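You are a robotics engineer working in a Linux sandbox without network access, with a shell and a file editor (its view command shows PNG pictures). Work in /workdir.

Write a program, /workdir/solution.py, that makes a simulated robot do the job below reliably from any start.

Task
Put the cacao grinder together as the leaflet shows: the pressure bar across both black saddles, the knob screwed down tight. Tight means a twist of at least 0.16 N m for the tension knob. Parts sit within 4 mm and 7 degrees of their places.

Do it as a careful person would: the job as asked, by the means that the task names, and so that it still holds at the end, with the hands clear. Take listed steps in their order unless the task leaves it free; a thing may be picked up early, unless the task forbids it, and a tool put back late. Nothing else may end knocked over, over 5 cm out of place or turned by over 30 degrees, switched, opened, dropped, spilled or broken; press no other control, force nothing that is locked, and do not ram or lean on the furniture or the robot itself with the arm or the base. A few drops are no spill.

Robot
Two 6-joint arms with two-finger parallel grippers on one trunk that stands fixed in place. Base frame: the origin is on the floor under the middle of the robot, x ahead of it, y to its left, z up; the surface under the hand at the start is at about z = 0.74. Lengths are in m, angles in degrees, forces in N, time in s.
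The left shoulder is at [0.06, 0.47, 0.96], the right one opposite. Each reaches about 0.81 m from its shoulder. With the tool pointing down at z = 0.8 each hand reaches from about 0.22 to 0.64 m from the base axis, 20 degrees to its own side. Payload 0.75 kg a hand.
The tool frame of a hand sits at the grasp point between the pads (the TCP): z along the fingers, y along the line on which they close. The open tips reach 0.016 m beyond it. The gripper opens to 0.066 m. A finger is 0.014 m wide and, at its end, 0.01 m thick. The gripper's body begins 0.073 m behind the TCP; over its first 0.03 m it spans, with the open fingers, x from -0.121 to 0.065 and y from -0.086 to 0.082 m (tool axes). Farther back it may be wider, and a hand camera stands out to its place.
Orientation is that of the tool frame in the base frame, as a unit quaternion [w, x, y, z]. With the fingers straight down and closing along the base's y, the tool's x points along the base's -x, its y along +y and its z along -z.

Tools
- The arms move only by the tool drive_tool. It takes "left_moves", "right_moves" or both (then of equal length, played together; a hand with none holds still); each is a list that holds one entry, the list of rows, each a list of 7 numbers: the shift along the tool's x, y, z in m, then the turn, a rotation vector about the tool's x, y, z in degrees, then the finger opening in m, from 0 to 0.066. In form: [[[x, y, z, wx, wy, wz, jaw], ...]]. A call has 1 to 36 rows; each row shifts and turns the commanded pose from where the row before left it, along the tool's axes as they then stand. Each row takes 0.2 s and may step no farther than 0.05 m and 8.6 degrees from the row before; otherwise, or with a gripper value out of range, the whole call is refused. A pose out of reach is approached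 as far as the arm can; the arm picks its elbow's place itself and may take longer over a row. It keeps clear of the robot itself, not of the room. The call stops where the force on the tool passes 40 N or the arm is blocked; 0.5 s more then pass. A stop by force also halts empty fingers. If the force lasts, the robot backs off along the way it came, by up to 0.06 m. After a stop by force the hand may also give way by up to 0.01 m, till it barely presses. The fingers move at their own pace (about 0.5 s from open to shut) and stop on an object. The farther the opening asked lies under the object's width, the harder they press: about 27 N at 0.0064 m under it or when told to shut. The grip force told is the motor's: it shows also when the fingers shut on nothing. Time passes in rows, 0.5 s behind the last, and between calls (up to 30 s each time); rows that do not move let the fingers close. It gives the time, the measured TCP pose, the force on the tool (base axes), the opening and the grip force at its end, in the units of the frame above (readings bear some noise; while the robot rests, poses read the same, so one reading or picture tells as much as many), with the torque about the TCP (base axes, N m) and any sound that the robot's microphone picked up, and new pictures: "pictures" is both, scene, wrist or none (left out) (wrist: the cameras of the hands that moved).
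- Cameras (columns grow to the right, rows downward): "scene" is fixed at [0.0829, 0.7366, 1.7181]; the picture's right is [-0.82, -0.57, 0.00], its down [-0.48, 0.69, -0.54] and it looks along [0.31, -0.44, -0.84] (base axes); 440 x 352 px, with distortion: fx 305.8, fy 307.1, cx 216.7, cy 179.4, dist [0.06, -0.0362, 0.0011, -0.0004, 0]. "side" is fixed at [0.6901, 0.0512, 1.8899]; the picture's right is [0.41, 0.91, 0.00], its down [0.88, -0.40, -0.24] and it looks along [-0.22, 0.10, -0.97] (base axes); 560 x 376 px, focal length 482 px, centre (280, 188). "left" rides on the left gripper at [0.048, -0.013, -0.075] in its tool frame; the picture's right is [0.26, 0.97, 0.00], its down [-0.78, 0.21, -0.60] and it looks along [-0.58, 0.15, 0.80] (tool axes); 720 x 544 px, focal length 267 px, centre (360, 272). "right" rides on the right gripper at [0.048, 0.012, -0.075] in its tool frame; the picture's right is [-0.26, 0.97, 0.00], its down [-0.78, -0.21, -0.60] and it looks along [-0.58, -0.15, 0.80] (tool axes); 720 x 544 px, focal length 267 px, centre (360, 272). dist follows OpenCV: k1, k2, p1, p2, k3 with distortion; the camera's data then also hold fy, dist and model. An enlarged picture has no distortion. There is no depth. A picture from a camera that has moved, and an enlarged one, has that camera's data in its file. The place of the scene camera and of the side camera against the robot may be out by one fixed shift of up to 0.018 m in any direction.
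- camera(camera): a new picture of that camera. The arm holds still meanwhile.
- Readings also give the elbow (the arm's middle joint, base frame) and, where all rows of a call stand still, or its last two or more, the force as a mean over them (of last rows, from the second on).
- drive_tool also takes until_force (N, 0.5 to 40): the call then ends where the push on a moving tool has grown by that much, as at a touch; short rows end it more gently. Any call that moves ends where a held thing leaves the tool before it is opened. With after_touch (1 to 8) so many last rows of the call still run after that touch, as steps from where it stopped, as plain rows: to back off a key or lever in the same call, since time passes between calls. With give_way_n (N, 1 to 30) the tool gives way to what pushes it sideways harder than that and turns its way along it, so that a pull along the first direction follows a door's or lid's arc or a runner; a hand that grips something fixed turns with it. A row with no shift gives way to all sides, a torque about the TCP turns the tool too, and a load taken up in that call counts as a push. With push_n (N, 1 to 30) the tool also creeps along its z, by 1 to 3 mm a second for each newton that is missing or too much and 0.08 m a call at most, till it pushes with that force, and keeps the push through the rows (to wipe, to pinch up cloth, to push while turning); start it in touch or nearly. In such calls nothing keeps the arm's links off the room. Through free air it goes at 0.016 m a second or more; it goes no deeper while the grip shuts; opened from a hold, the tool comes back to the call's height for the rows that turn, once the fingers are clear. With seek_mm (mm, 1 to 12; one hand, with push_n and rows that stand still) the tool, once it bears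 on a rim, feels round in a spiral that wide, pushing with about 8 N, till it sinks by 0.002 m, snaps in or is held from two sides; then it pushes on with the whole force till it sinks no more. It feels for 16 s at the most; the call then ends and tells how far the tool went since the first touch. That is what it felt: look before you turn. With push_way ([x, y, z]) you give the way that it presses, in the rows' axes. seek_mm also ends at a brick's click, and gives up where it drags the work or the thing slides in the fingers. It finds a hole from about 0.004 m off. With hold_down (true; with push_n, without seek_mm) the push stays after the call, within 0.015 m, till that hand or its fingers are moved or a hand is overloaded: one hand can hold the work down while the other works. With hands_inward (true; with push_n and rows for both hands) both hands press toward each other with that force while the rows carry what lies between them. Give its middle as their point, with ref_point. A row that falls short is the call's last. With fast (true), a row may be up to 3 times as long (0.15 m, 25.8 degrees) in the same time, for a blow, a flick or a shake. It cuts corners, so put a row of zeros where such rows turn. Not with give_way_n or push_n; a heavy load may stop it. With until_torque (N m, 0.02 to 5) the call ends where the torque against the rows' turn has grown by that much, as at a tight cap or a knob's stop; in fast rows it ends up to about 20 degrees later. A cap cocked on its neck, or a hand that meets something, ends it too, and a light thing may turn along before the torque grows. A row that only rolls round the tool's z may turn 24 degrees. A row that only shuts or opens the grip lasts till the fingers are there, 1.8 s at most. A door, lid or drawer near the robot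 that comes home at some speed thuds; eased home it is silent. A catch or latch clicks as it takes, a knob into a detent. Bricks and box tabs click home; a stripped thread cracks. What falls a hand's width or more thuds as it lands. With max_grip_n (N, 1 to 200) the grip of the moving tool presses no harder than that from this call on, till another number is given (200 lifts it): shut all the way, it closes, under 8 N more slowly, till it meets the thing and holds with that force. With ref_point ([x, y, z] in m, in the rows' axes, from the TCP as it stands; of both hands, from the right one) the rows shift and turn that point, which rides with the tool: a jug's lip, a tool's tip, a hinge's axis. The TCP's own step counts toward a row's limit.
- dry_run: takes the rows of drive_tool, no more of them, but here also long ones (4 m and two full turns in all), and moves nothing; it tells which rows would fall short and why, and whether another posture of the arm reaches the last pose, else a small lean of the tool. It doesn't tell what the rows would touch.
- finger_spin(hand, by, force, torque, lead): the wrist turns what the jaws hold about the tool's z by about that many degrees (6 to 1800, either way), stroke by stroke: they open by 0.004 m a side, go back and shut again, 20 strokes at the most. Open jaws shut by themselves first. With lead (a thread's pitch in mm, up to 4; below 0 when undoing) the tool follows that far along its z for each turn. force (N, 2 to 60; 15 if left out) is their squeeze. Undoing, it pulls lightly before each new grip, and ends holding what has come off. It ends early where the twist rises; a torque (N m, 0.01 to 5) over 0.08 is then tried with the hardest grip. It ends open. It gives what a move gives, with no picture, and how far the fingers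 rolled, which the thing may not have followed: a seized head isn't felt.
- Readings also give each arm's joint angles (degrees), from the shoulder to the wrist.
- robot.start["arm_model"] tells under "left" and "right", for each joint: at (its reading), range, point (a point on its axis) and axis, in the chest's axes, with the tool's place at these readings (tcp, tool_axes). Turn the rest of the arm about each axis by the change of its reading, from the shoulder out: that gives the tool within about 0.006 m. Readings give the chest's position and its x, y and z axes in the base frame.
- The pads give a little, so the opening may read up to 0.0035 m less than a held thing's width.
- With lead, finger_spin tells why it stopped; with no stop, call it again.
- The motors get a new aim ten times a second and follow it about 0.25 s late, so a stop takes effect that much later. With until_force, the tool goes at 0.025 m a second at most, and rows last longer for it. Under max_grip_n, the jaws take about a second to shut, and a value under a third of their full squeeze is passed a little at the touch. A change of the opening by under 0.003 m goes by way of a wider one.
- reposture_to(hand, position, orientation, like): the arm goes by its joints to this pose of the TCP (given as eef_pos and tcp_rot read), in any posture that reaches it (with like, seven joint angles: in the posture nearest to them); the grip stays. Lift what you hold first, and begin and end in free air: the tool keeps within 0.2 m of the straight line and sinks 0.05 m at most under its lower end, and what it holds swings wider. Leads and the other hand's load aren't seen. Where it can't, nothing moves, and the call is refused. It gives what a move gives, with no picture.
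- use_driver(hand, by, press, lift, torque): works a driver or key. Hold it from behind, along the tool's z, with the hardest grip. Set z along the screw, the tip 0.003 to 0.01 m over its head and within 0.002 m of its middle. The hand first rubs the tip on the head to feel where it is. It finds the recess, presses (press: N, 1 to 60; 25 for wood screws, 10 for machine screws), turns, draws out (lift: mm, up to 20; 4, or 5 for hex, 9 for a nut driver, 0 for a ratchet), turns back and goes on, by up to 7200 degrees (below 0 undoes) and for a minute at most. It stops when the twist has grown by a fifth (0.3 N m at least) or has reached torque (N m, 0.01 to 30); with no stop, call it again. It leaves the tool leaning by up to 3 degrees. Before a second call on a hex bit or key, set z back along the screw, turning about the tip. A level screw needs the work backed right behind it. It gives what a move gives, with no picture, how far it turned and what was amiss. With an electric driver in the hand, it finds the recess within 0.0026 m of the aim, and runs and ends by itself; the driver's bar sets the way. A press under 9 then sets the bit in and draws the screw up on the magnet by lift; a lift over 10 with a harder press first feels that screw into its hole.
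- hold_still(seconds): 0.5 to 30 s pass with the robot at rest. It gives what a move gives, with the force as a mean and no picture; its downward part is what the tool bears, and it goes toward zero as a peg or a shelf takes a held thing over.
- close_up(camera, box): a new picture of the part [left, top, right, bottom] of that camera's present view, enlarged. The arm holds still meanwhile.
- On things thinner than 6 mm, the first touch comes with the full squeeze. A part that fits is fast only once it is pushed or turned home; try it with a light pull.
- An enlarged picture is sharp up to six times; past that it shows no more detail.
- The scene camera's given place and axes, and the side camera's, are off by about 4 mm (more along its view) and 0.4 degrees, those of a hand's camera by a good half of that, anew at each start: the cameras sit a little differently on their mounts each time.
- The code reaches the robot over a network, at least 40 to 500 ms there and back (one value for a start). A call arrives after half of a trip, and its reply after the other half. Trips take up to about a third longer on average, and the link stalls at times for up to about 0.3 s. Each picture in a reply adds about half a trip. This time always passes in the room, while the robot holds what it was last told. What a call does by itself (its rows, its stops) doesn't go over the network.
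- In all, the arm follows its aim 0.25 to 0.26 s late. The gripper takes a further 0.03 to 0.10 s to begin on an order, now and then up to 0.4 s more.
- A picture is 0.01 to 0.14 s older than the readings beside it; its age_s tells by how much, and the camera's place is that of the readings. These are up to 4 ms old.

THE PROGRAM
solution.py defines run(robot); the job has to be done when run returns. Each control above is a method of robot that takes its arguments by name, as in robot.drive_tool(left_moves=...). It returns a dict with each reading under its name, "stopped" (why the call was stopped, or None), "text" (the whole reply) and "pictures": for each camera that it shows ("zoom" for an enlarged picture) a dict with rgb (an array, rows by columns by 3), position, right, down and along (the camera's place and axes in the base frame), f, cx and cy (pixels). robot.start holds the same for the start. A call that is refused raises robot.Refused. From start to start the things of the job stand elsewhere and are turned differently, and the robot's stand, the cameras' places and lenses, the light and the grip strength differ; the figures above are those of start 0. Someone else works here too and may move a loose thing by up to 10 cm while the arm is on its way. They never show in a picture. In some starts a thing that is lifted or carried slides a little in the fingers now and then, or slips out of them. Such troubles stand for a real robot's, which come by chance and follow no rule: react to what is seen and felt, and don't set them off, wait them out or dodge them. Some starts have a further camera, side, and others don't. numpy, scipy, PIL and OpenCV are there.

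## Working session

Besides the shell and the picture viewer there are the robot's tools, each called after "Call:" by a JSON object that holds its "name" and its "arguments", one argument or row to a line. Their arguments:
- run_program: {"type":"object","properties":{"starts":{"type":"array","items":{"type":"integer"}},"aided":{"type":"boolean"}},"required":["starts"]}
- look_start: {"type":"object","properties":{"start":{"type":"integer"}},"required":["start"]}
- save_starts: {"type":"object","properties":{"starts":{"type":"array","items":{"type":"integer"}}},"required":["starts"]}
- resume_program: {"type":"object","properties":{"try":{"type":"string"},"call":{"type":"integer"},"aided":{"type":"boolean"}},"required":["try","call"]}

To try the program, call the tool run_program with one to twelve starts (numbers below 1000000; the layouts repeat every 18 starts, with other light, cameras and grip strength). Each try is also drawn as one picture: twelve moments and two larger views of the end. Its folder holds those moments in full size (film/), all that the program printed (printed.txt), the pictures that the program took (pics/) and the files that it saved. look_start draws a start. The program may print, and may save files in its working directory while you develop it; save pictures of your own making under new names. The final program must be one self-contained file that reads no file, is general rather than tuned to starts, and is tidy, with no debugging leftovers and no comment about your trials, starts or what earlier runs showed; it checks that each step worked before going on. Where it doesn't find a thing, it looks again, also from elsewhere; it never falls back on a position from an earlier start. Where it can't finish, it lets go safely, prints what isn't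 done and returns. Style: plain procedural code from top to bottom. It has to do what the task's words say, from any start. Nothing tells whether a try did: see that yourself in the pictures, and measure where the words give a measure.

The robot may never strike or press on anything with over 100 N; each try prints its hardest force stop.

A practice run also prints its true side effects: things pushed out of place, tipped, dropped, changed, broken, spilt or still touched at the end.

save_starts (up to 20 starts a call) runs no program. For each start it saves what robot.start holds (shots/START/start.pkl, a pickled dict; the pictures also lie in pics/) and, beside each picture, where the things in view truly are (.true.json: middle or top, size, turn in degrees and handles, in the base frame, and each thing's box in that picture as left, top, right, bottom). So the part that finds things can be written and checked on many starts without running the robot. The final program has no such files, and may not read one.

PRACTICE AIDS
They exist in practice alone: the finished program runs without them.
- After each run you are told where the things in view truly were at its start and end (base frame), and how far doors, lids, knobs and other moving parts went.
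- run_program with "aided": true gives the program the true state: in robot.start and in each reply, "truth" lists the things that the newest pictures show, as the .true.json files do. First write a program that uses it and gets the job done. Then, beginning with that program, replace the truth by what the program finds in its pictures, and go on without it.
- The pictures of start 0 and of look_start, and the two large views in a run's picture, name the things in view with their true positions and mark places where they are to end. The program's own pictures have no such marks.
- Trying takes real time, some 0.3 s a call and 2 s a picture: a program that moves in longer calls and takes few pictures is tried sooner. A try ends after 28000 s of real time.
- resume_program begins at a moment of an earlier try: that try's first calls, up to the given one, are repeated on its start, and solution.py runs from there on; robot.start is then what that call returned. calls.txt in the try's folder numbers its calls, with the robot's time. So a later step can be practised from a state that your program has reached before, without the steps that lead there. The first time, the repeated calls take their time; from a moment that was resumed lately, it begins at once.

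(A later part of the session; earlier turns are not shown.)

```bash
cd /workdir && cat src/p8_act.py
```

```text
# ---------------------------------------------------------------- moving about

HOVER = 0.05
ROUND = ("drum", "ring", "seat", "spring", "knob")


def heights_to_joints(arm, T, heights):
    path = [joints_for(arm, shift(z=height) @ T) for height in heights]
    return [q for q in path if q is not None]


def climb(arm, T):
    """Poses in steps straight up from T, drawn in toward the shoulder where that is out of reach."""
    inward = unit((SHOULDER * [1, arm["side"], 1] - T[:3, 3]) * [1, 1, 0])
    poses = [T]
    while poses[-1][2, 3] < 1.15:
        options = np.array([frame(p=0.02 * UP + pull * inward) @ poses[-1] for pull in np.arange(0, 0.04, 0.002)])
        good = within_limits(rough_joints(arm, options))
        if not good.any():
            break
        poses.append(options[good.argmax()])
    return poses


def carried_points(arm):
    points = hand_points(round(max(arm["jaw"], arm["opening"]) / MM))
    if arm["held"]:
        points = np.vstack([points, np.float32(carry(arm["hold"], part_points(arm["held"]["name"])))])
    return points


def line_clearance(arm, room, a, b):
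    """The clearance of the hand, its load and the forearm while the joints go straight from a to b."""
    q = np.linspace(a, b, int(np.abs(a - b) @ [1, 1, 1, 0.4, 0.4, 0.2]) + 2)
    poses = np.array([shift(z=-0.01) @ tool_pose(arm, angles, np.zeros(6)) for angles in q])
    if not within_limits(q[1:-1]).all():
        return 0
    return min(clearance_at(room, poses, carried_points(arm)).min(), forearm_clearance(room, arm, poses, q).min())


def ready_joints(arm):
    return solve(arm["side"], frame(DOWN, (0.3, 0.47 * arm["side"], 1.1)))


def route(arm, room, T):
    """Joint angles that lead up from where the hand is, across above everything, and down to T; None if there are none."""
    ends = [climb(arm, tool_pose(arm)), climb(arm, T)]
    joints = [[joints_for(arm, pose) for pose in poses] for poses in ends]
    if any(q is None for q in joints[0] + joints[1]):
        return None
    free = [clearance_at(room, shift(z=-0.01) @ np.array(poses), carried_points(arm)) for poses in ends]
    for needed, detour in itertools.product((20, 12, 5), (False, True)):
        for height in np.arange(0.78, 1.17, 0.03):
            i, j = (next((k for k, pose in enumerate(poses) if pose[2, 3] >= height and room_at[k] >= needed), len(poses) - 1)
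                    for poses, room_at in zip(ends, free))
            corners = [joints[0][i], joints[1][j]]
            if detour:
                corners.insert(1, np.r_[np.mean(corners, 0)[0], ready_joints(arm)[1:5], np.mean(corners, 0)[5]])
            if all(line_clearance(arm, room, a, b) >= needed for a, b in zip(corners, corners[1:])):
                return joints[0][1:i + 1] + corners[1:] + joints[1][:j + 1][::-1]
    return None


def travel(arm, things, T):
    """Takes the hand to T and lets it come to rest. Tells whether it got there."""
    now = tool_pose(arm)
    if gap(shift(z=T[2, 3] - now[2, 3]) @ now, T) < (3 * MM, 3) and gap(now, T)[1] < 3:
        path = heights_to_joints(arm, T, np.linspace(now[2, 3] - T[2, 3], 0, 4)[1:])
    else:
        path = route(arm, make_room(things, [arm["held"]]), T)
    if not path or not follow(arm, path, 0.6 if arm["load"] > 0.3 else 1.0, rest=1):
        return False
    order(arm, arm["aim"])
    return True


def park(arms, things, but=None):
    """Takes the arms out of each other's way."""
    for arm in arms:
        if arm is not but and np.abs(arm["q"] - ready_joints(arm)).max() > 8:
            travel(arm, things, tool_pose(arm, ready_joints(arm)))


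def move_vertically(arm, T, pace=0.4, rest=0, free=True):
    """Takes the hand to T, which lies above or below it."""
    drop = tool_pose(arm)[2, 3] - T[2, 3]
    heights = np.linspace(drop, 0, int(abs(drop) / 0.015) + 3)
    path = heights_to_joints(arm, T, heights)
    if arm["load"] == MASSES["drum"]:
        places = (T @ arm["hold"])[:3, 3] + np.outer(heights, UP)
        path = (heavy_path(arm, upright(tool_pose(arm) @ arm["hold"], 0), places, arm["hold"]) or [path])[0]
    return follow(arm, path[1:], pace, rest, free)


def set_jaw(arm, opening):
    arm["jaw"] = float(np.clip(opening, 0, OPEN))
    send(arm, [], rest=2)


# ---------------------------------------------------------------- looking closely

def enlarged(arm, box):
    """A view of this part of the hand camera's picture, taken again while the arm still creeps."""
    for _ in range(3):
        before = tool_pose(arm)
        picture = arm["robot"].close_up(camera=arm["hand"], box=[round(float(side)) for side in box])["pictures"]["zoom"]
        take_readings(arm, arm["robot"].hold_still(seconds=0.5))
        if gap(tool_pose(arm), before)[0] < 0.7 * MM:
            break
    return hand_view(arm, picture)


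def take_picture(arm, points=None):
    """A view from where the hand rests, enlarged around the points if there are any."""
    size = np.array(arm["lens"]["rgb"].shape[1::-1])
    box = np.r_[0, 0, size]
    if points is not None:
        pixels = project({**arm["lens"], "pose": tool_pose(arm) @ camera_mount(arm)}, points).clip(0, size)
        half = size / 2 * np.clip(((np.ptp(pixels, axis=0) + 40) / size).max(), 1 / 6, 1)
        centre = np.clip((pixels.min(0) + pixels.max(0)) / 2, half, size - half)
        box = np.r_[centre - half, centre + half]
    return enlarged(arm, box)


def corners_of(thing):
    return carry(thing["pose"], thing["shape"]["corners"])


def refit(thing, views, things, prior, reach):
    """The best pose near the thing's supposed one, and the share of its edges found there."""
    motion, share = best_fit(views, placed([thing]), prior, reach, placed(all_but(things, thing)))
    return motion @ thing["pose"], share


def check_lying(thing, views, things):
    """Corrects the pose of a loose thing. Gives the pose in which this camera sees it, or None."""
    board = named(things, "board")[0]
    share, seen = fit_lying(thing["shape"], thing["pose"], views, board, placed(all_but(things, thing)), 5 * MM)
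    if share < enough(thing):
        return None
    put_at(thing, seen, board)
    centre = carry(seen, thing["shape"]["middle"])
    sight, off = centre - views[0]["pose"][:3, 3], centre[2] - middle(thing)[2]
    along_sight = sight / sight[2] * (np.clip(off, -1.5 * MM, 0) - off)
    return frame(p=along_sight + off * UP) @ thing["pose"]


def check_hold(arm, views, things):
    """Corrects how the part sits between the pads, where it may have slid or swung. Tells whether it is seen there."""
    thing, tool, found = arm["held"], views[0]["tool"], []
    needed, unlikely = (0.4, 0.08) if thing["name"] == "runner" else (enough(thing), 0.18)
    prior = spread((2, 0.5, 2.5), (1.5, 1.5 if thing["name"] == "knob" else 5, 1.5), tool[:3, :3])
    guesses = [(np.eye(4), 2.5, 0), (np.eye(4), 6, 0.03), (shift(z=-4 * MM), 4, 0.03), (shift(z=4 * MM), 4, 0.03)]
    guesses += [(nudge(np.radians([0, 0, 0, 0, swung, 0]), PAD), 4, unlikely) for swung in (12, -12, 24, -24, 36, -36)]
    for motion, reach, handicap in guesses:
        thing["pose"] = tool @ motion @ arm["hold"]
        pose, share = refit(thing, views, things, prior, reach * MM)
        found.append((share - handicap, share, pose))
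        if share - handicap > needed + unlikely:
            break
    _, share, pose = max(found, key=lambda option: option[0])
    if share > needed:
        arm["hold"] = inv(tool) @ pose
    thing["pose"] = tool @ arm["hold"]
    return share > needed


def riders_of(carrier, things):
    """The carrier and the parts that are seated on it."""
    kinds = {"base": STEPS, "cradle": ("runner", "saddle", "scraper")}.get(carrier["name"], ())
    return [carrier] + [thing for thing in named(things, *kinds) if thing.get("seated")]


def check_carrier(carrier, views, things):
    """Corrects the pose of the base or the cradle, with all that sits on it. Tells whether it is seen."""
    firm = [carrier] + named(riders_of(carrier, things)[1:], "drum")
    scene, blockers, starts = placed(firm), placed(all_but(things, *firm)), [np.eye(4)]
    prior = spread((2, 2, 0.6), (0.15, 0.15, 1)) if carrier["name"] == "base" else spread((2, 2, 0.6), (0.5, 0.5, 3))
    for yaw in (0,) if carrier["name"] == "base" else (0, 4, -4):
        turned = carrier["pose"] @ turn(z=yaw) @ inv(carrier["pose"])
        starts += [slide @ turned for _, slide in slide_search(views[0], [(shape, turned @ T) for shape, T in scene], 8 * MM, blockers)]
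    motion, share, _ = max((fit(views, scene, prior, 3 * MM, blockers, start) for start in starts), key=lambda found: found[1])
    if share > 0.4:
        for thing in riders_of(carrier, things):
            thing["pose"] = motion @ thing["pose"]
    return share > 0.4


def look_at(arms, things, point, radius, earlier=()):
    """A wide and an enlarged view of the surroundings of the point, from another side than the earlier views."""
    turns = np.array([frame(rot(z=heading) @ rot(y=-tilt) @ DOWN @ rot(z=spin)) for heading in range(-90, 91, 30)
                      for tilt in (0, 15, 30, 45) for spin in range(0, 360, 60)])
    sights, room, options = turns[:, :3, :3] @ unit(np.array([-0.22, 0, 1])), make_room(things), []
    around = point + 0.5 * radius * np.array([X, -X, Y, -Y, 0 * X])
    for arm, distance in itertools.product(arms, (0.17, 0.24, 0.31)):
        tools = turns.copy()
        tools[:, :3, 3] = point - distance * sights - turns[:, :3, :3] @ arm["eye"][:3, 3]
        q = rough_joints(arm, tools)
        costs = strain(q) + 4 * (1 + sights[:, 2]) + np.abs(np.nan_to_num(q) - arm["q"]).max(1) / 150
        costs += 15 * abs(distance - 0.12 - 1.5 * radius)
        for view in earlier:
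            costs += 12 * np.maximum(sights @ unit(point - view["pose"][:3, 3]) - 0.85, 0)
        for i in np.argsort(costs)[:np.isfinite(costs).sum()][:40]:
            if clearance_at(room, tools[i:i + 1], hand_points(66))[0] >= 20:
                view = {**arm["lens"], "pose": tools[i] @ arm["eye"], "blockers": []}
                taller = [thing for thing in all_but(things) if not covered(point, [thing])]
                options.append((costs[i] - 6 * shows(view, around, taller).mean(), arm, tools[i]))
    for _, arm, tool in sorted(options, key=lambda option: option[0])[:4]:
        park(arms, things, but=arm)
        arm["jaw"] = arm["jaw"] if arm["held"] else OPEN
        if travel(arm, things, tool):
            return [take_picture(arm), take_picture(arm, point + radius * np.vstack([np.eye(3), -np.eye(2, 3)]))]
    return []


# ---------------------------------------------------------------- picking and placing

def locate(arm, thing, things):
    """The pose in which the hand's camera sees the loose thing, or None. A runner may have rolled on a little."""
    seen = check_lying(thing, [take_picture(arm, corners_of(thing))], things)
    if seen is None and thing["name"] == "runner":
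        way, board = np.cross(thing["pose"][:3, 2], UP), named(things, "board")[0]
        views = [take_picture(arm, np.vstack([corners_of(thing) + 0.06 * way, corners_of(thing) - 0.06 * way]))]
        share, T = max((fit_lying(thing["shape"], frame(p=rolled * way) @ thing["pose"], views, board,
                                  placed(all_but(things, thing)), 4 * MM) for rolled in np.arange(-0.06, 0.061, 0.008)),
                       key=lambda found: found[0])
        if share > enough(thing) + 0.08:
            put_at(thing, T, board)
            seen = check_lying(thing, [take_picture(arm, corners_of(thing))], things)
    return seen


def holds(arm):
    """Whether the fingers still stand as far apart as when they took the part."""
    return arm["opening"] > 0.55 * arm["width"]


def let_go(arm):
    arm["held"] = None
    set_jaw(arm, arm["width"] + SPARE)
    if arm["load"] > 0.3:
        arm["habit"] = arm["unladen habit"]
    arm["load"] = 0.0


def reach_down(arm, tool):
    """Lowers the open hand to this pose, from above again if it doesn't get there closely. Tells whether it is down."""
    for _ in range(3):
        move_vertically(arm, shift(z=0.016) @ tool)
        if offset(arm, tool, PAD)[2] < -0.026 and push(arm) > 12:
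            return False
        settle(arm, shift(z=0.016) @ tool, PAD, 1.5 * MM, 4 * MM, 2)
        move_vertically(arm, shift(z=1.5 * MM) @ tool, 0.15, free=False)
        aside, bears = settle(arm, tool, PAD, 1.0 * MM, 0.8 * MM), push(arm) > 16
        if bears:
            sync(arm, arm["q"])
        if aside < (3 if bears else 2) * MM and offset(arm, tool, PAD)[2] > -(4.5 if bears else 2) * MM:
            break
    return offset(arm, tool, PAD)[2] > -6 * MM


def grasp(arm):
    """Shuts the fingers gently, so that they don't flick the part away, and then firmly."""
    arm["jaw"] = 0.0
    send(arm, [], rest=3, max_grip_n=6)
    send(arm, [], rest=2, max_grip_n=200)


def pick_up(plan, things):
    """Takes the thing as planned. Gives what went wrong, or None."""
    arm, thing = plan["arm"], plan["thing"]
    thing["pose"], arm["width"] = plan["from"], plan["width"]
    room = make_room(things, [thing])
    lift = lift_to_clear(room, thing["name"], thing["pose"])
    hover = climb(arm, thing["pose"] @ plan["grip"])[:int(max(HOVER, lift + 0.02) / 0.02 + 1.5)][-1]
    roomy = clearance_at(make_room(things), [hover], hand_points(66))[0] >= 5
    arm["jaw"] = OPEN if roomy else min(OPEN, plan["width"] + SPARE)
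    if not travel(arm, things, hover):
        return "no way"
    seen = locate(arm, thing, things)
    if seen is None:
        return "not there"
    if thing["name"] in ROUND + ("runner",) and thing["name"] != "knob":
        seen = seen @ turn(z=rotvec(inv(seen) @ plan["from"])[2])
    tool, planned = seen @ plan["grip"], plan["from"] @ plan["grip"]
    arm["jaw"] = min(OPEN, plan["width"] + SPARE)
    distance, angle = gap(tool @ frame(p=PAD), planned @ frame(p=PAD))
    tight = clearance_at(room, [thing["pose"] @ plan["grip"]], hand_points(round(arm["jaw"] / MM)))[0] < 3
    if (angle > 6 or distance > (4 * MM if tight or thing["name"] == "drum" else 0.07)) and not plan.get("insist"):
        return "lies otherwise"
    if not within_limits(rough_joints(arm, tool)):
        return "lies otherwise"
    if distance > 4 * MM:
        hover = frame(p=(tool - planned)[:3, 3]) @ hover
        move_vertically(arm, hover)
    down = reach_down(arm, shift(z=-0.4 * MM) @ tool)
    grip = inv(seen) @ tool_pose(arm)
    if down:
        grasp(arm)
    if not holds(arm) or arm["opening"] > plan["width"] + 3 * MM:
        thing["failed grips"] = thing.get("failed grips", []) + [tool]
        let_go(arm)
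        move_vertically(arm, hover, rest=3)
        return "missed"
    thing["failed grips"] = []
    square_on = frame(swing(grip[:3, 1], plan["grip"][:3, 1]) @ grip[:3, :3])
    square_on[:3, 3] = carry(grip, PAD) - square_on[:3, :3] @ PAD
    square_on = square_on @ shift(y=(plan["grip"][:3, 3] - square_on[:3, 3]) @ square_on[:3, 1])
    arm["hold"], arm["held"], arm["load"] = inv(square_on), thing, MASSES.get(thing["name"], 0.02)
< truncated lines 312-365 >
...rget, height + 5 * MM), 0.15)
        settle(arm, above(arm, target, height + 3 * MM), point, 0.7 * MM, 2 * MM, yaw=2)
        height = lower(arm, target, point)
    while height > 3 * MM and holds(arm):
        feel_in(arm)
        if not 3 * MM < height_above(arm, target, point) < height - 4 * MM or astray(arm, target, point) > 10 * MM:
            break
        height = lower(arm, target, point)


def follow_carrier(plan, views, things):
    """Moves the plan's target along with the thing that it rides on, as the views show that. Tells whether they do."""
    carrier = seats(plan["thing"]["name"], things)[1]
    on_carrier = inv(carrier["pose"]) @ plan["to"]
    seen = check_carrier(carrier, views, things)
    plan["to"] = carrier["pose"] @ on_carrier
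    return seen


def is_home(plan, things, point):
    """Whether the held part has gone down into its seat, and not beside it. The cradle may have turned to take it in."""
    arm, carrier = plan["arm"], seats(plan["thing"]["name"], things)[1]
    if height_above(arm, plan["to"], point) > 4 * MM:
        return False
    if astray(arm, plan["to"], point) > 3.5 * MM and carrier["name"] == "cradle":
        follow_carrier(plan, [take_picture(arm)], things)
    return astray(arm, plan["to"], point) < 6 * MM


def lowest_point(arm, target):
    """The middle of the held part's underside at the target, in the tool's frame."""
    shape = arm["held"]["shape"]
    return carry(arm["hold"] @ inv(target), np.r_[carry(target, shape["middle"])[:2], carry(target, shape["corners"])[:, 2].min()])


def bring_over(plan, things):
    """Carries the held part to just above its target and checks both. Gives what went wrong, or None."""
    arm, thing = plan["arm"], plan["thing"]
    room, arm["outward"] = make_room(things, [thing]), np.zeros(3)
    plan["lift"] = lift_to_clear(room, thing["name"], plan["to"])
    if thing["name"] == "knob" and plan["final"]:
        plan["to"] = plan["to"] @ turn(z=sweep(arm, room, plan["to"], plan["to"] @ inv(arm["hold"]))[0])
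    if thing["name"] == "drum":
        start = tool_pose(arm) @ arm["hold"]
        found = heavy_path(arm, start, drum_places(room, start, plan["to"]), arm["hold"])
        there = found and follow(arm, found[0], 0.6, rest=3)
    else:
        there = travel(arm, things, shift(z=plan["lift"] + 0.012) @ plan["to"] @ inv(arm["hold"]))
    thing["pose"] = tool_pose(arm) @ arm["hold"]
    if not holds(arm):
        return "slipped"
    if not there:
        return "not carried"
    views = [take_picture(arm, np.vstack([corners_of(thing), corners_of(thing) - 0.03 * UP]))]
    if not check_hold(arm, views, things) and plan["final"] and thing["name"] != "drum":
        return "askew in the hand"
    if not plan["final"] or thing["name"] == "drum":
        return None
    if not follow_carrier(plan, views + [take_picture(arm)], things):
        return "seat not there"
    carrier = seats(thing["name"], things)[1]
    if carrier["name"] == "cradle":
        arm["outward"] = unit((plan["to"] - carrier["pose"])[:3, 3] * [1, 1, 0])
    tool, points = plan["to"] @ inv(arm["hold"]), hand_points(round(arm["opening"] / MM))
    if joints_for(arm, tool) is None or clearance_at(make_room(things, [thing]), [shift(z=3 * MM) @ tool], points)[0] < 0:
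        return "askew in the hand"
    return None


def put_down(plan, things):
    """Carries the held part to its target and lowers it there. Gives what went wrong, or None.

    A runner would swing between the pads if it were pushed, so it is lifted and aimed a little differently instead."""
    arm, thing = plan["arm"], plan["thing"]
    wary = plan["final"] and thing["name"] == "runner"
    for inward, lag in ((0.7, 3.2), (1.5, 3.5), (0, 4), (0.7, 5), (2.2, 6), (-0.7, 7)) if wary else [(0, np.inf)] * 4:
        trouble = bring_over(plan, things)
        if trouble:
            return trouble
        target = frame(p=-inward * MM * arm["outward"]) @ plan["to"]
        point = lowest_point(arm, target)
        for height in (6 * MM, MM):
            move_vertically(arm, above(arm, target, plan["lift"] + height), 0.15)
        if plan["final"]:
            settle(arm, above(arm, target, plan["lift"] + MM), point, 0.7 * MM, 3 * MM, yaw=8 if thing["name"] in ROUND else 1)
        if wary or not plan["final"]:
            home = lower(arm, target, point, lag * MM) < 12 * MM
        elif thing["name"] == "knob":
            home = lower(arm, target, point) < 6 * MM and start_thread(arm, target, things)
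        else:
            work_in(arm, target, point, plan["lift"])
            home, target = is_home(plan, things, point), plan["to"]
        thing["pose"] = tool_pose(arm) @ arm["hold"]
        if not holds(arm):
            return "slipped"
        if home:
            thing["pose"] = above(arm, target, -plan["drop"]) @ arm["hold"]
            return None
    return "stuck"


def withdraw(arm, height):
    """Lets go, and lifts the hand away."""
    let_go(arm)
    move_vertically(arm, climb(arm, tool_pose(arm))[:int(height / 0.02 + 1.9)][-1])
    set_jaw(arm, OPEN)


def lay_down(arm, arms, things):
    """Puts the held part on a free place of the board, or failing that where it came from."""
    thing = arm["held"]
    room, target = make_room(things, [thing]), arm["taken from"]
    if thing["name"] != "drum":
        places, lay = free_places(arms, room, named(things, "board")[0], thing["name"])
        grip = {"pose": inv(arm["hold"])[None], "width": np.array([arm["width"]])}
        costs, twins = hold_costs([arm], room, thing["name"], grip, places, 0.03)
        if np.isfinite(costs).any():
            best = (costs[:, 0, 0] + lay).argmin()
            target = places[best] @ symmetries(thing["name"])[twins[best, 0, 0]]
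    if put_down({"arm": arm, "thing": thing, "to": target, "final": False, "drop": 0}, things) and holds(arm):
        held = tool_pose(arm) @ arm["hold"]
        beneath = shift(z=TABLE - carry(held, thing["shape"]["corners"])[:, 2].min()) @ held
        arm["outward"] = np.zeros(3)
        lower(arm, beneath, lowest_point(arm, beneath))
        thing["pose"] = tool_pose(arm) @ arm["hold"]
    withdraw(arm, HOVER)


def square_cradle(plan, arms, things):
    """Swings the cradle, which has play on the shaft, square to the base by the scraper that was just set in."""
    arm, scraper = plan["arm"], plan["thing"]
    base, cradle = named(things, "base")[0], named(things, "cradle")[0]
    park(arms, things, but=arm)
    for _ in range(3):
        there = travel(arm, things, shift(z=HOVER) @ scraper["pose"] @ plan["grip"])
        seen = there and check_carrier(cradle, [take_picture(arm), take_picture(arm, corners_of(cradle))], things)
        yaw = (rotvec(base["pose"] @ inv(cradle["pose"]))[2] + 90) % 180 - 90
        if not seen or abs(yaw) < 1.5:
            return
        tool, arm["jaw"] = scraper["pose"] @ plan["grip"], plan["width"] + SPARE
        if reach_down(arm, tool):
            grasp(arm)
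            motion = nudge(np.radians([0, 0, 0, 0, 0, yaw + 0.5 * np.sign(yaw)]), cradle["pose"][:3, 3])
            settle(arm, motion @ tool, PAD, 0.7 * MM, 2 * MM, yaw=1.5)
            for rider in riders_of(cradle, things):
                rider["pose"] = motion @ rider["pose"]
        withdraw(arm, HOVER)


def drag(arms, things, thing):
    """Draws a part out of an awkward place with the fingertips. Tells whether it is seen in a new one.

    The soft arm presses with a few newtons when it is aimed a little way into the part."""
    arm, tool, way = plan_drag(arms, things, thing) or (None, None, None)
    if arm is None:
        return False
    touch, arm["jaw"] = inv(thing["pose"]) @ tool, OPEN
    park(arms, things, but=arm)
    seen = locate(arm, thing, things) if travel(arm, things, climb(arm, tool)[:4][-1]) else None
    if seen is None or not within_limits(rough_joints(arm, seen @ touch)):
        return False
    tool, before, arm["jaw"] = seen @ touch, middle(thing), 0.0
    move_vertically(arm, shift(z=0.016) @ tool)
    settle(arm, shift(z=0.016) @ tool, PAD, 1.5 * MM, 8 * MM, 2)
    move_vertically(arm, shift(z=-0.012) @ tool, 0.15, free=False)
    pressed, path = tool_pose(arm), [joints_for(arm, shift(z=-0.012) @ step @ tool) for step in way[1:]]
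    follow(arm, [q for q in path if q is not None], 0.1, 2, free=False)
    thing["pose"], thing["failed grips"] = frame(p=-offset(arm, pressed, PAD)[:3] * [1, 1, 0]) @ thing["pose"], []
    sync(arm, arm["q"])
    move_vertically(arm, climb(arm, tool_pose(arm))[:4][-1])
    set_jaw(arm, OPEN)
    return locate(arm, thing, things) is not None and norm(middle(thing) - before) > 0.015


def pull_base(arms, things, tool, way):
    """Takes the shaft low down and draws the base along the board."""
    arm, base = arms[0], named(things, "base")[0]
    park(arms, things, but=arm)
    arm["jaw"], arm["width"], grip = OPEN, 0.0176, inv(base["pose"]) @ tool
    if not travel(arm, things, shift(z=0.04) @ tool) or not check_carrier(base, [take_picture(arm)], things):
        return
    arm["jaw"], tool = 0.034, base["pose"] @ grip
    move_vertically(arm, tool)
    settle(arm, tool, PAD, 1.5 * MM, 2 * MM, 3)
    set_jaw(arm, 0)
    for _ in range(6):
        done = (tool_pose(arm) - tool)[:3, 3] @ way / (way @ way)
        path = [joints_for(arm, frame(p=share * way + 5 * MM * UP) @ tool) for share in np.arange(done + 0.1, 1.2, 0.1)]
        if done > 0.9 or not holds(arm) or any(q is None for q in path):
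            break
        follow(arm, path, 0.1, free=False)
    base["pose"] = frame(p=(tool_pose(arm) - tool)[:3, 3] * [1, 1, 0]) @ base["pose"]
    sync(arm, arm["q"])
    set_jaw(arm, OPEN)
    move_vertically(arm, shift(z=0.04) @ tool_pose(arm))


# ---------------------------------------------------------------- the knob

PITCH, THREAD_START, THREAD_END = 1.25 * MM, 208 * MM, 201 * MM
TIGHT = 0.3  # N m above the wrist's friction: about twice the least that counts as tight


def screwed(shaft, angle):
    """The motion that follows the shaft's thread by this angle; below 0 it screws down."""
    return shaft @ shift(z=PITCH * angle / 360) @ turn(z=angle) @ inv(shaft)


def sweep(arm, room, shaft, tool):
    """The first and the last angle of the longest stroke that the hand can make round the shaft from this pose.

    A slanting hand is swung round by the whole arm, which keeps to its path only with a well bent elbow."""
    angles = np.arange(360, -361, -6)
    poses = np.array([shaft @ turn(z=angle) @ inv(shaft) @ tool for angle in angles])
    q = rough_joints(arm, poses)
    good = np.maximum(strain(q), strain(rough_joints(arm, shift(z=0.022) @ poses))) < 2
    good &= (q[:, 2] > 38) | (tool[2, 2] < -0.995)
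    good[good] = good.any() and clearance_at(room, poses[good], hand_points(66)) >= 3
    joined = good[:-1] & good[1:] & (np.abs(np.diff(q, axis=0)).max(1) < 15)
    ends = np.flatnonzero(np.diff(np.r_[0, joined, 0])).reshape(-1, 2)
    return angles[ends[np.diff(ends).argmax()]] if len(ends) else (0, 0)


def stroke(arm, shaft, tool, start, end, **options):
    """Takes the hand along the thread from one angle to another. Tells whether it got through."""
    angles = np.linspace(start, end, int((start - end) / 7.5) + 2)[1:]
    path = [joints_for(arm, screwed(shaft, angle) @ tool) for angle in angles]
    return follow(arm, [q for q in path if q is not None], free=False, **options)


def twist(arm):
    return arm["reply"][arm["hand"] + "_torque"][2]


def start_thread(arm, target, things):
    """Presses the held knob on the shaft's tip and turns it. Tells by a light pull whether the thread has taken it."""
    shaft, tool = named(things, "base")[0]["pose"], above(arm, target, -7 * MM)
    move_vertically(arm, tool, 0.1, free=False)
    first, last = sweep(arm, make_room(things, [arm["held"]]), shaft, tool)
    stroke(arm, shaft, tool, 0, np.clip(last - first + 12, -300, -12), until_torque=0.3)
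    pressed = tool_pose(arm)
    for pull in np.arange(5, 18, 4) * MM:
        move_vertically(arm, shift(z=pull) @ pressed, 0.15, free=False)
        risen = (tool_pose(arm) - pressed)[2, 3]
        if risen > 7 * MM or pull - risen > 8 * MM:
            break
    if risen < 7 * MM:
        sync(arm, arm["q"])
    return risen < 7 * MM


def turn_knob(arm, shaft, tool, span, idle_twists):
    """Grips the knob and turns it by up to span degrees, in short steps once it resists. Tells whether it is tight."""
    set_jaw(arm, 0)
    if not holds(arm) or stroke(arm, shaft, tool, 0, -span, until_torque=0.12):
        idle_twists.append(twist(arm))
        return False
    reached, twists = (rotvec(tool_pose(arm) @ inv(tool))[2] - 10) % 360 - 350, [0.0]
    for angle in np.arange(reached, max(reached - 60, -span), -2):
        stroke(arm, shaft, tool, angle, angle - 2)
        twists.append(twist(arm))
        if min(twists[-2:]) > np.clip(np.median(idle_twists), 0.05, 0.3) + TIGHT:
            return True
    return False


def screw_down(arms, arm, knob, things):
    """Screws the started knob down stroke by stroke. Gives what went wrong, or None."""
    base, room = named(things, "base")[0], make_room(things, [knob])
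    grips = [shift(z=0.019) @ turn(y=tilt) @ frame(DOWN) @ shift(z=-0.008) for tilt in (0, 10, -10, 20, -20, 30, -30, 40, -40)]
    tight, height, idle_twists = False, THREAD_START, [twist(arm)]
    for _ in range(40):
        yaw = rotvec(upright(inv(base["pose"]) @ tool_pose(arm) @ arm["hold"], 0))[2]
        knob["pose"] = base["pose"] @ shift(z=max(height - 0.5 * MM, THREAD_END)) @ turn(z=yaw)
        withdraw(arm, 0.02)
        options = [(*sweep(each, room, base["pose"], knob["pose"] @ grip), each, grip) for each in arms for grip in grips]
        first, last, arm, grip = max(options, key=lambda option: min(option[0] - option[1], 130))
        tool, arm["width"], arm["jaw"] = knob["pose"] @ turn(z=first) @ grip, GRIPS["knob"][0][2] * MM, OPEN
        park(arms, things, but=arm)
        if not travel(arm, things, shift(z=0.022) @ tool):
            return "no way"
        pose, share = refit(knob, [take_picture(arm, corners_of(knob))], things, spread(2, (1.5, 1.5, 20)), 3 * MM)
        pose = pose if share > enough(knob) else knob["pose"]
        tool = shift(z=(pose - knob["pose"])[2, 3]) @ tool
        knob["pose"], height, arm["hold"] = pose, (inv(base["pose"]) @ pose)[2, 3], inv(tool) @ pose
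        if tight:
            return None if height < THREAD_END + 2.5 * MM else "jammed"
        move_vertically(arm, tool, 0.15, free=False)
        settle(arm, tool, np.array([0, 0, 0.008]), 1.0 * MM, 2 * MM, 3, 3)
        pressed = shift(z=-5 * MM * (height > THREAD_START - 0.7 * MM)) @ tool
        tight = turn_knob(arm, base["pose"], pressed, min(first - last, 330), idle_twists)
        if not holds(arm):
            break
    trouble = "not tight" if holds(arm) else "not there"
    withdraw(arm, HOVER)
    return trouble
```

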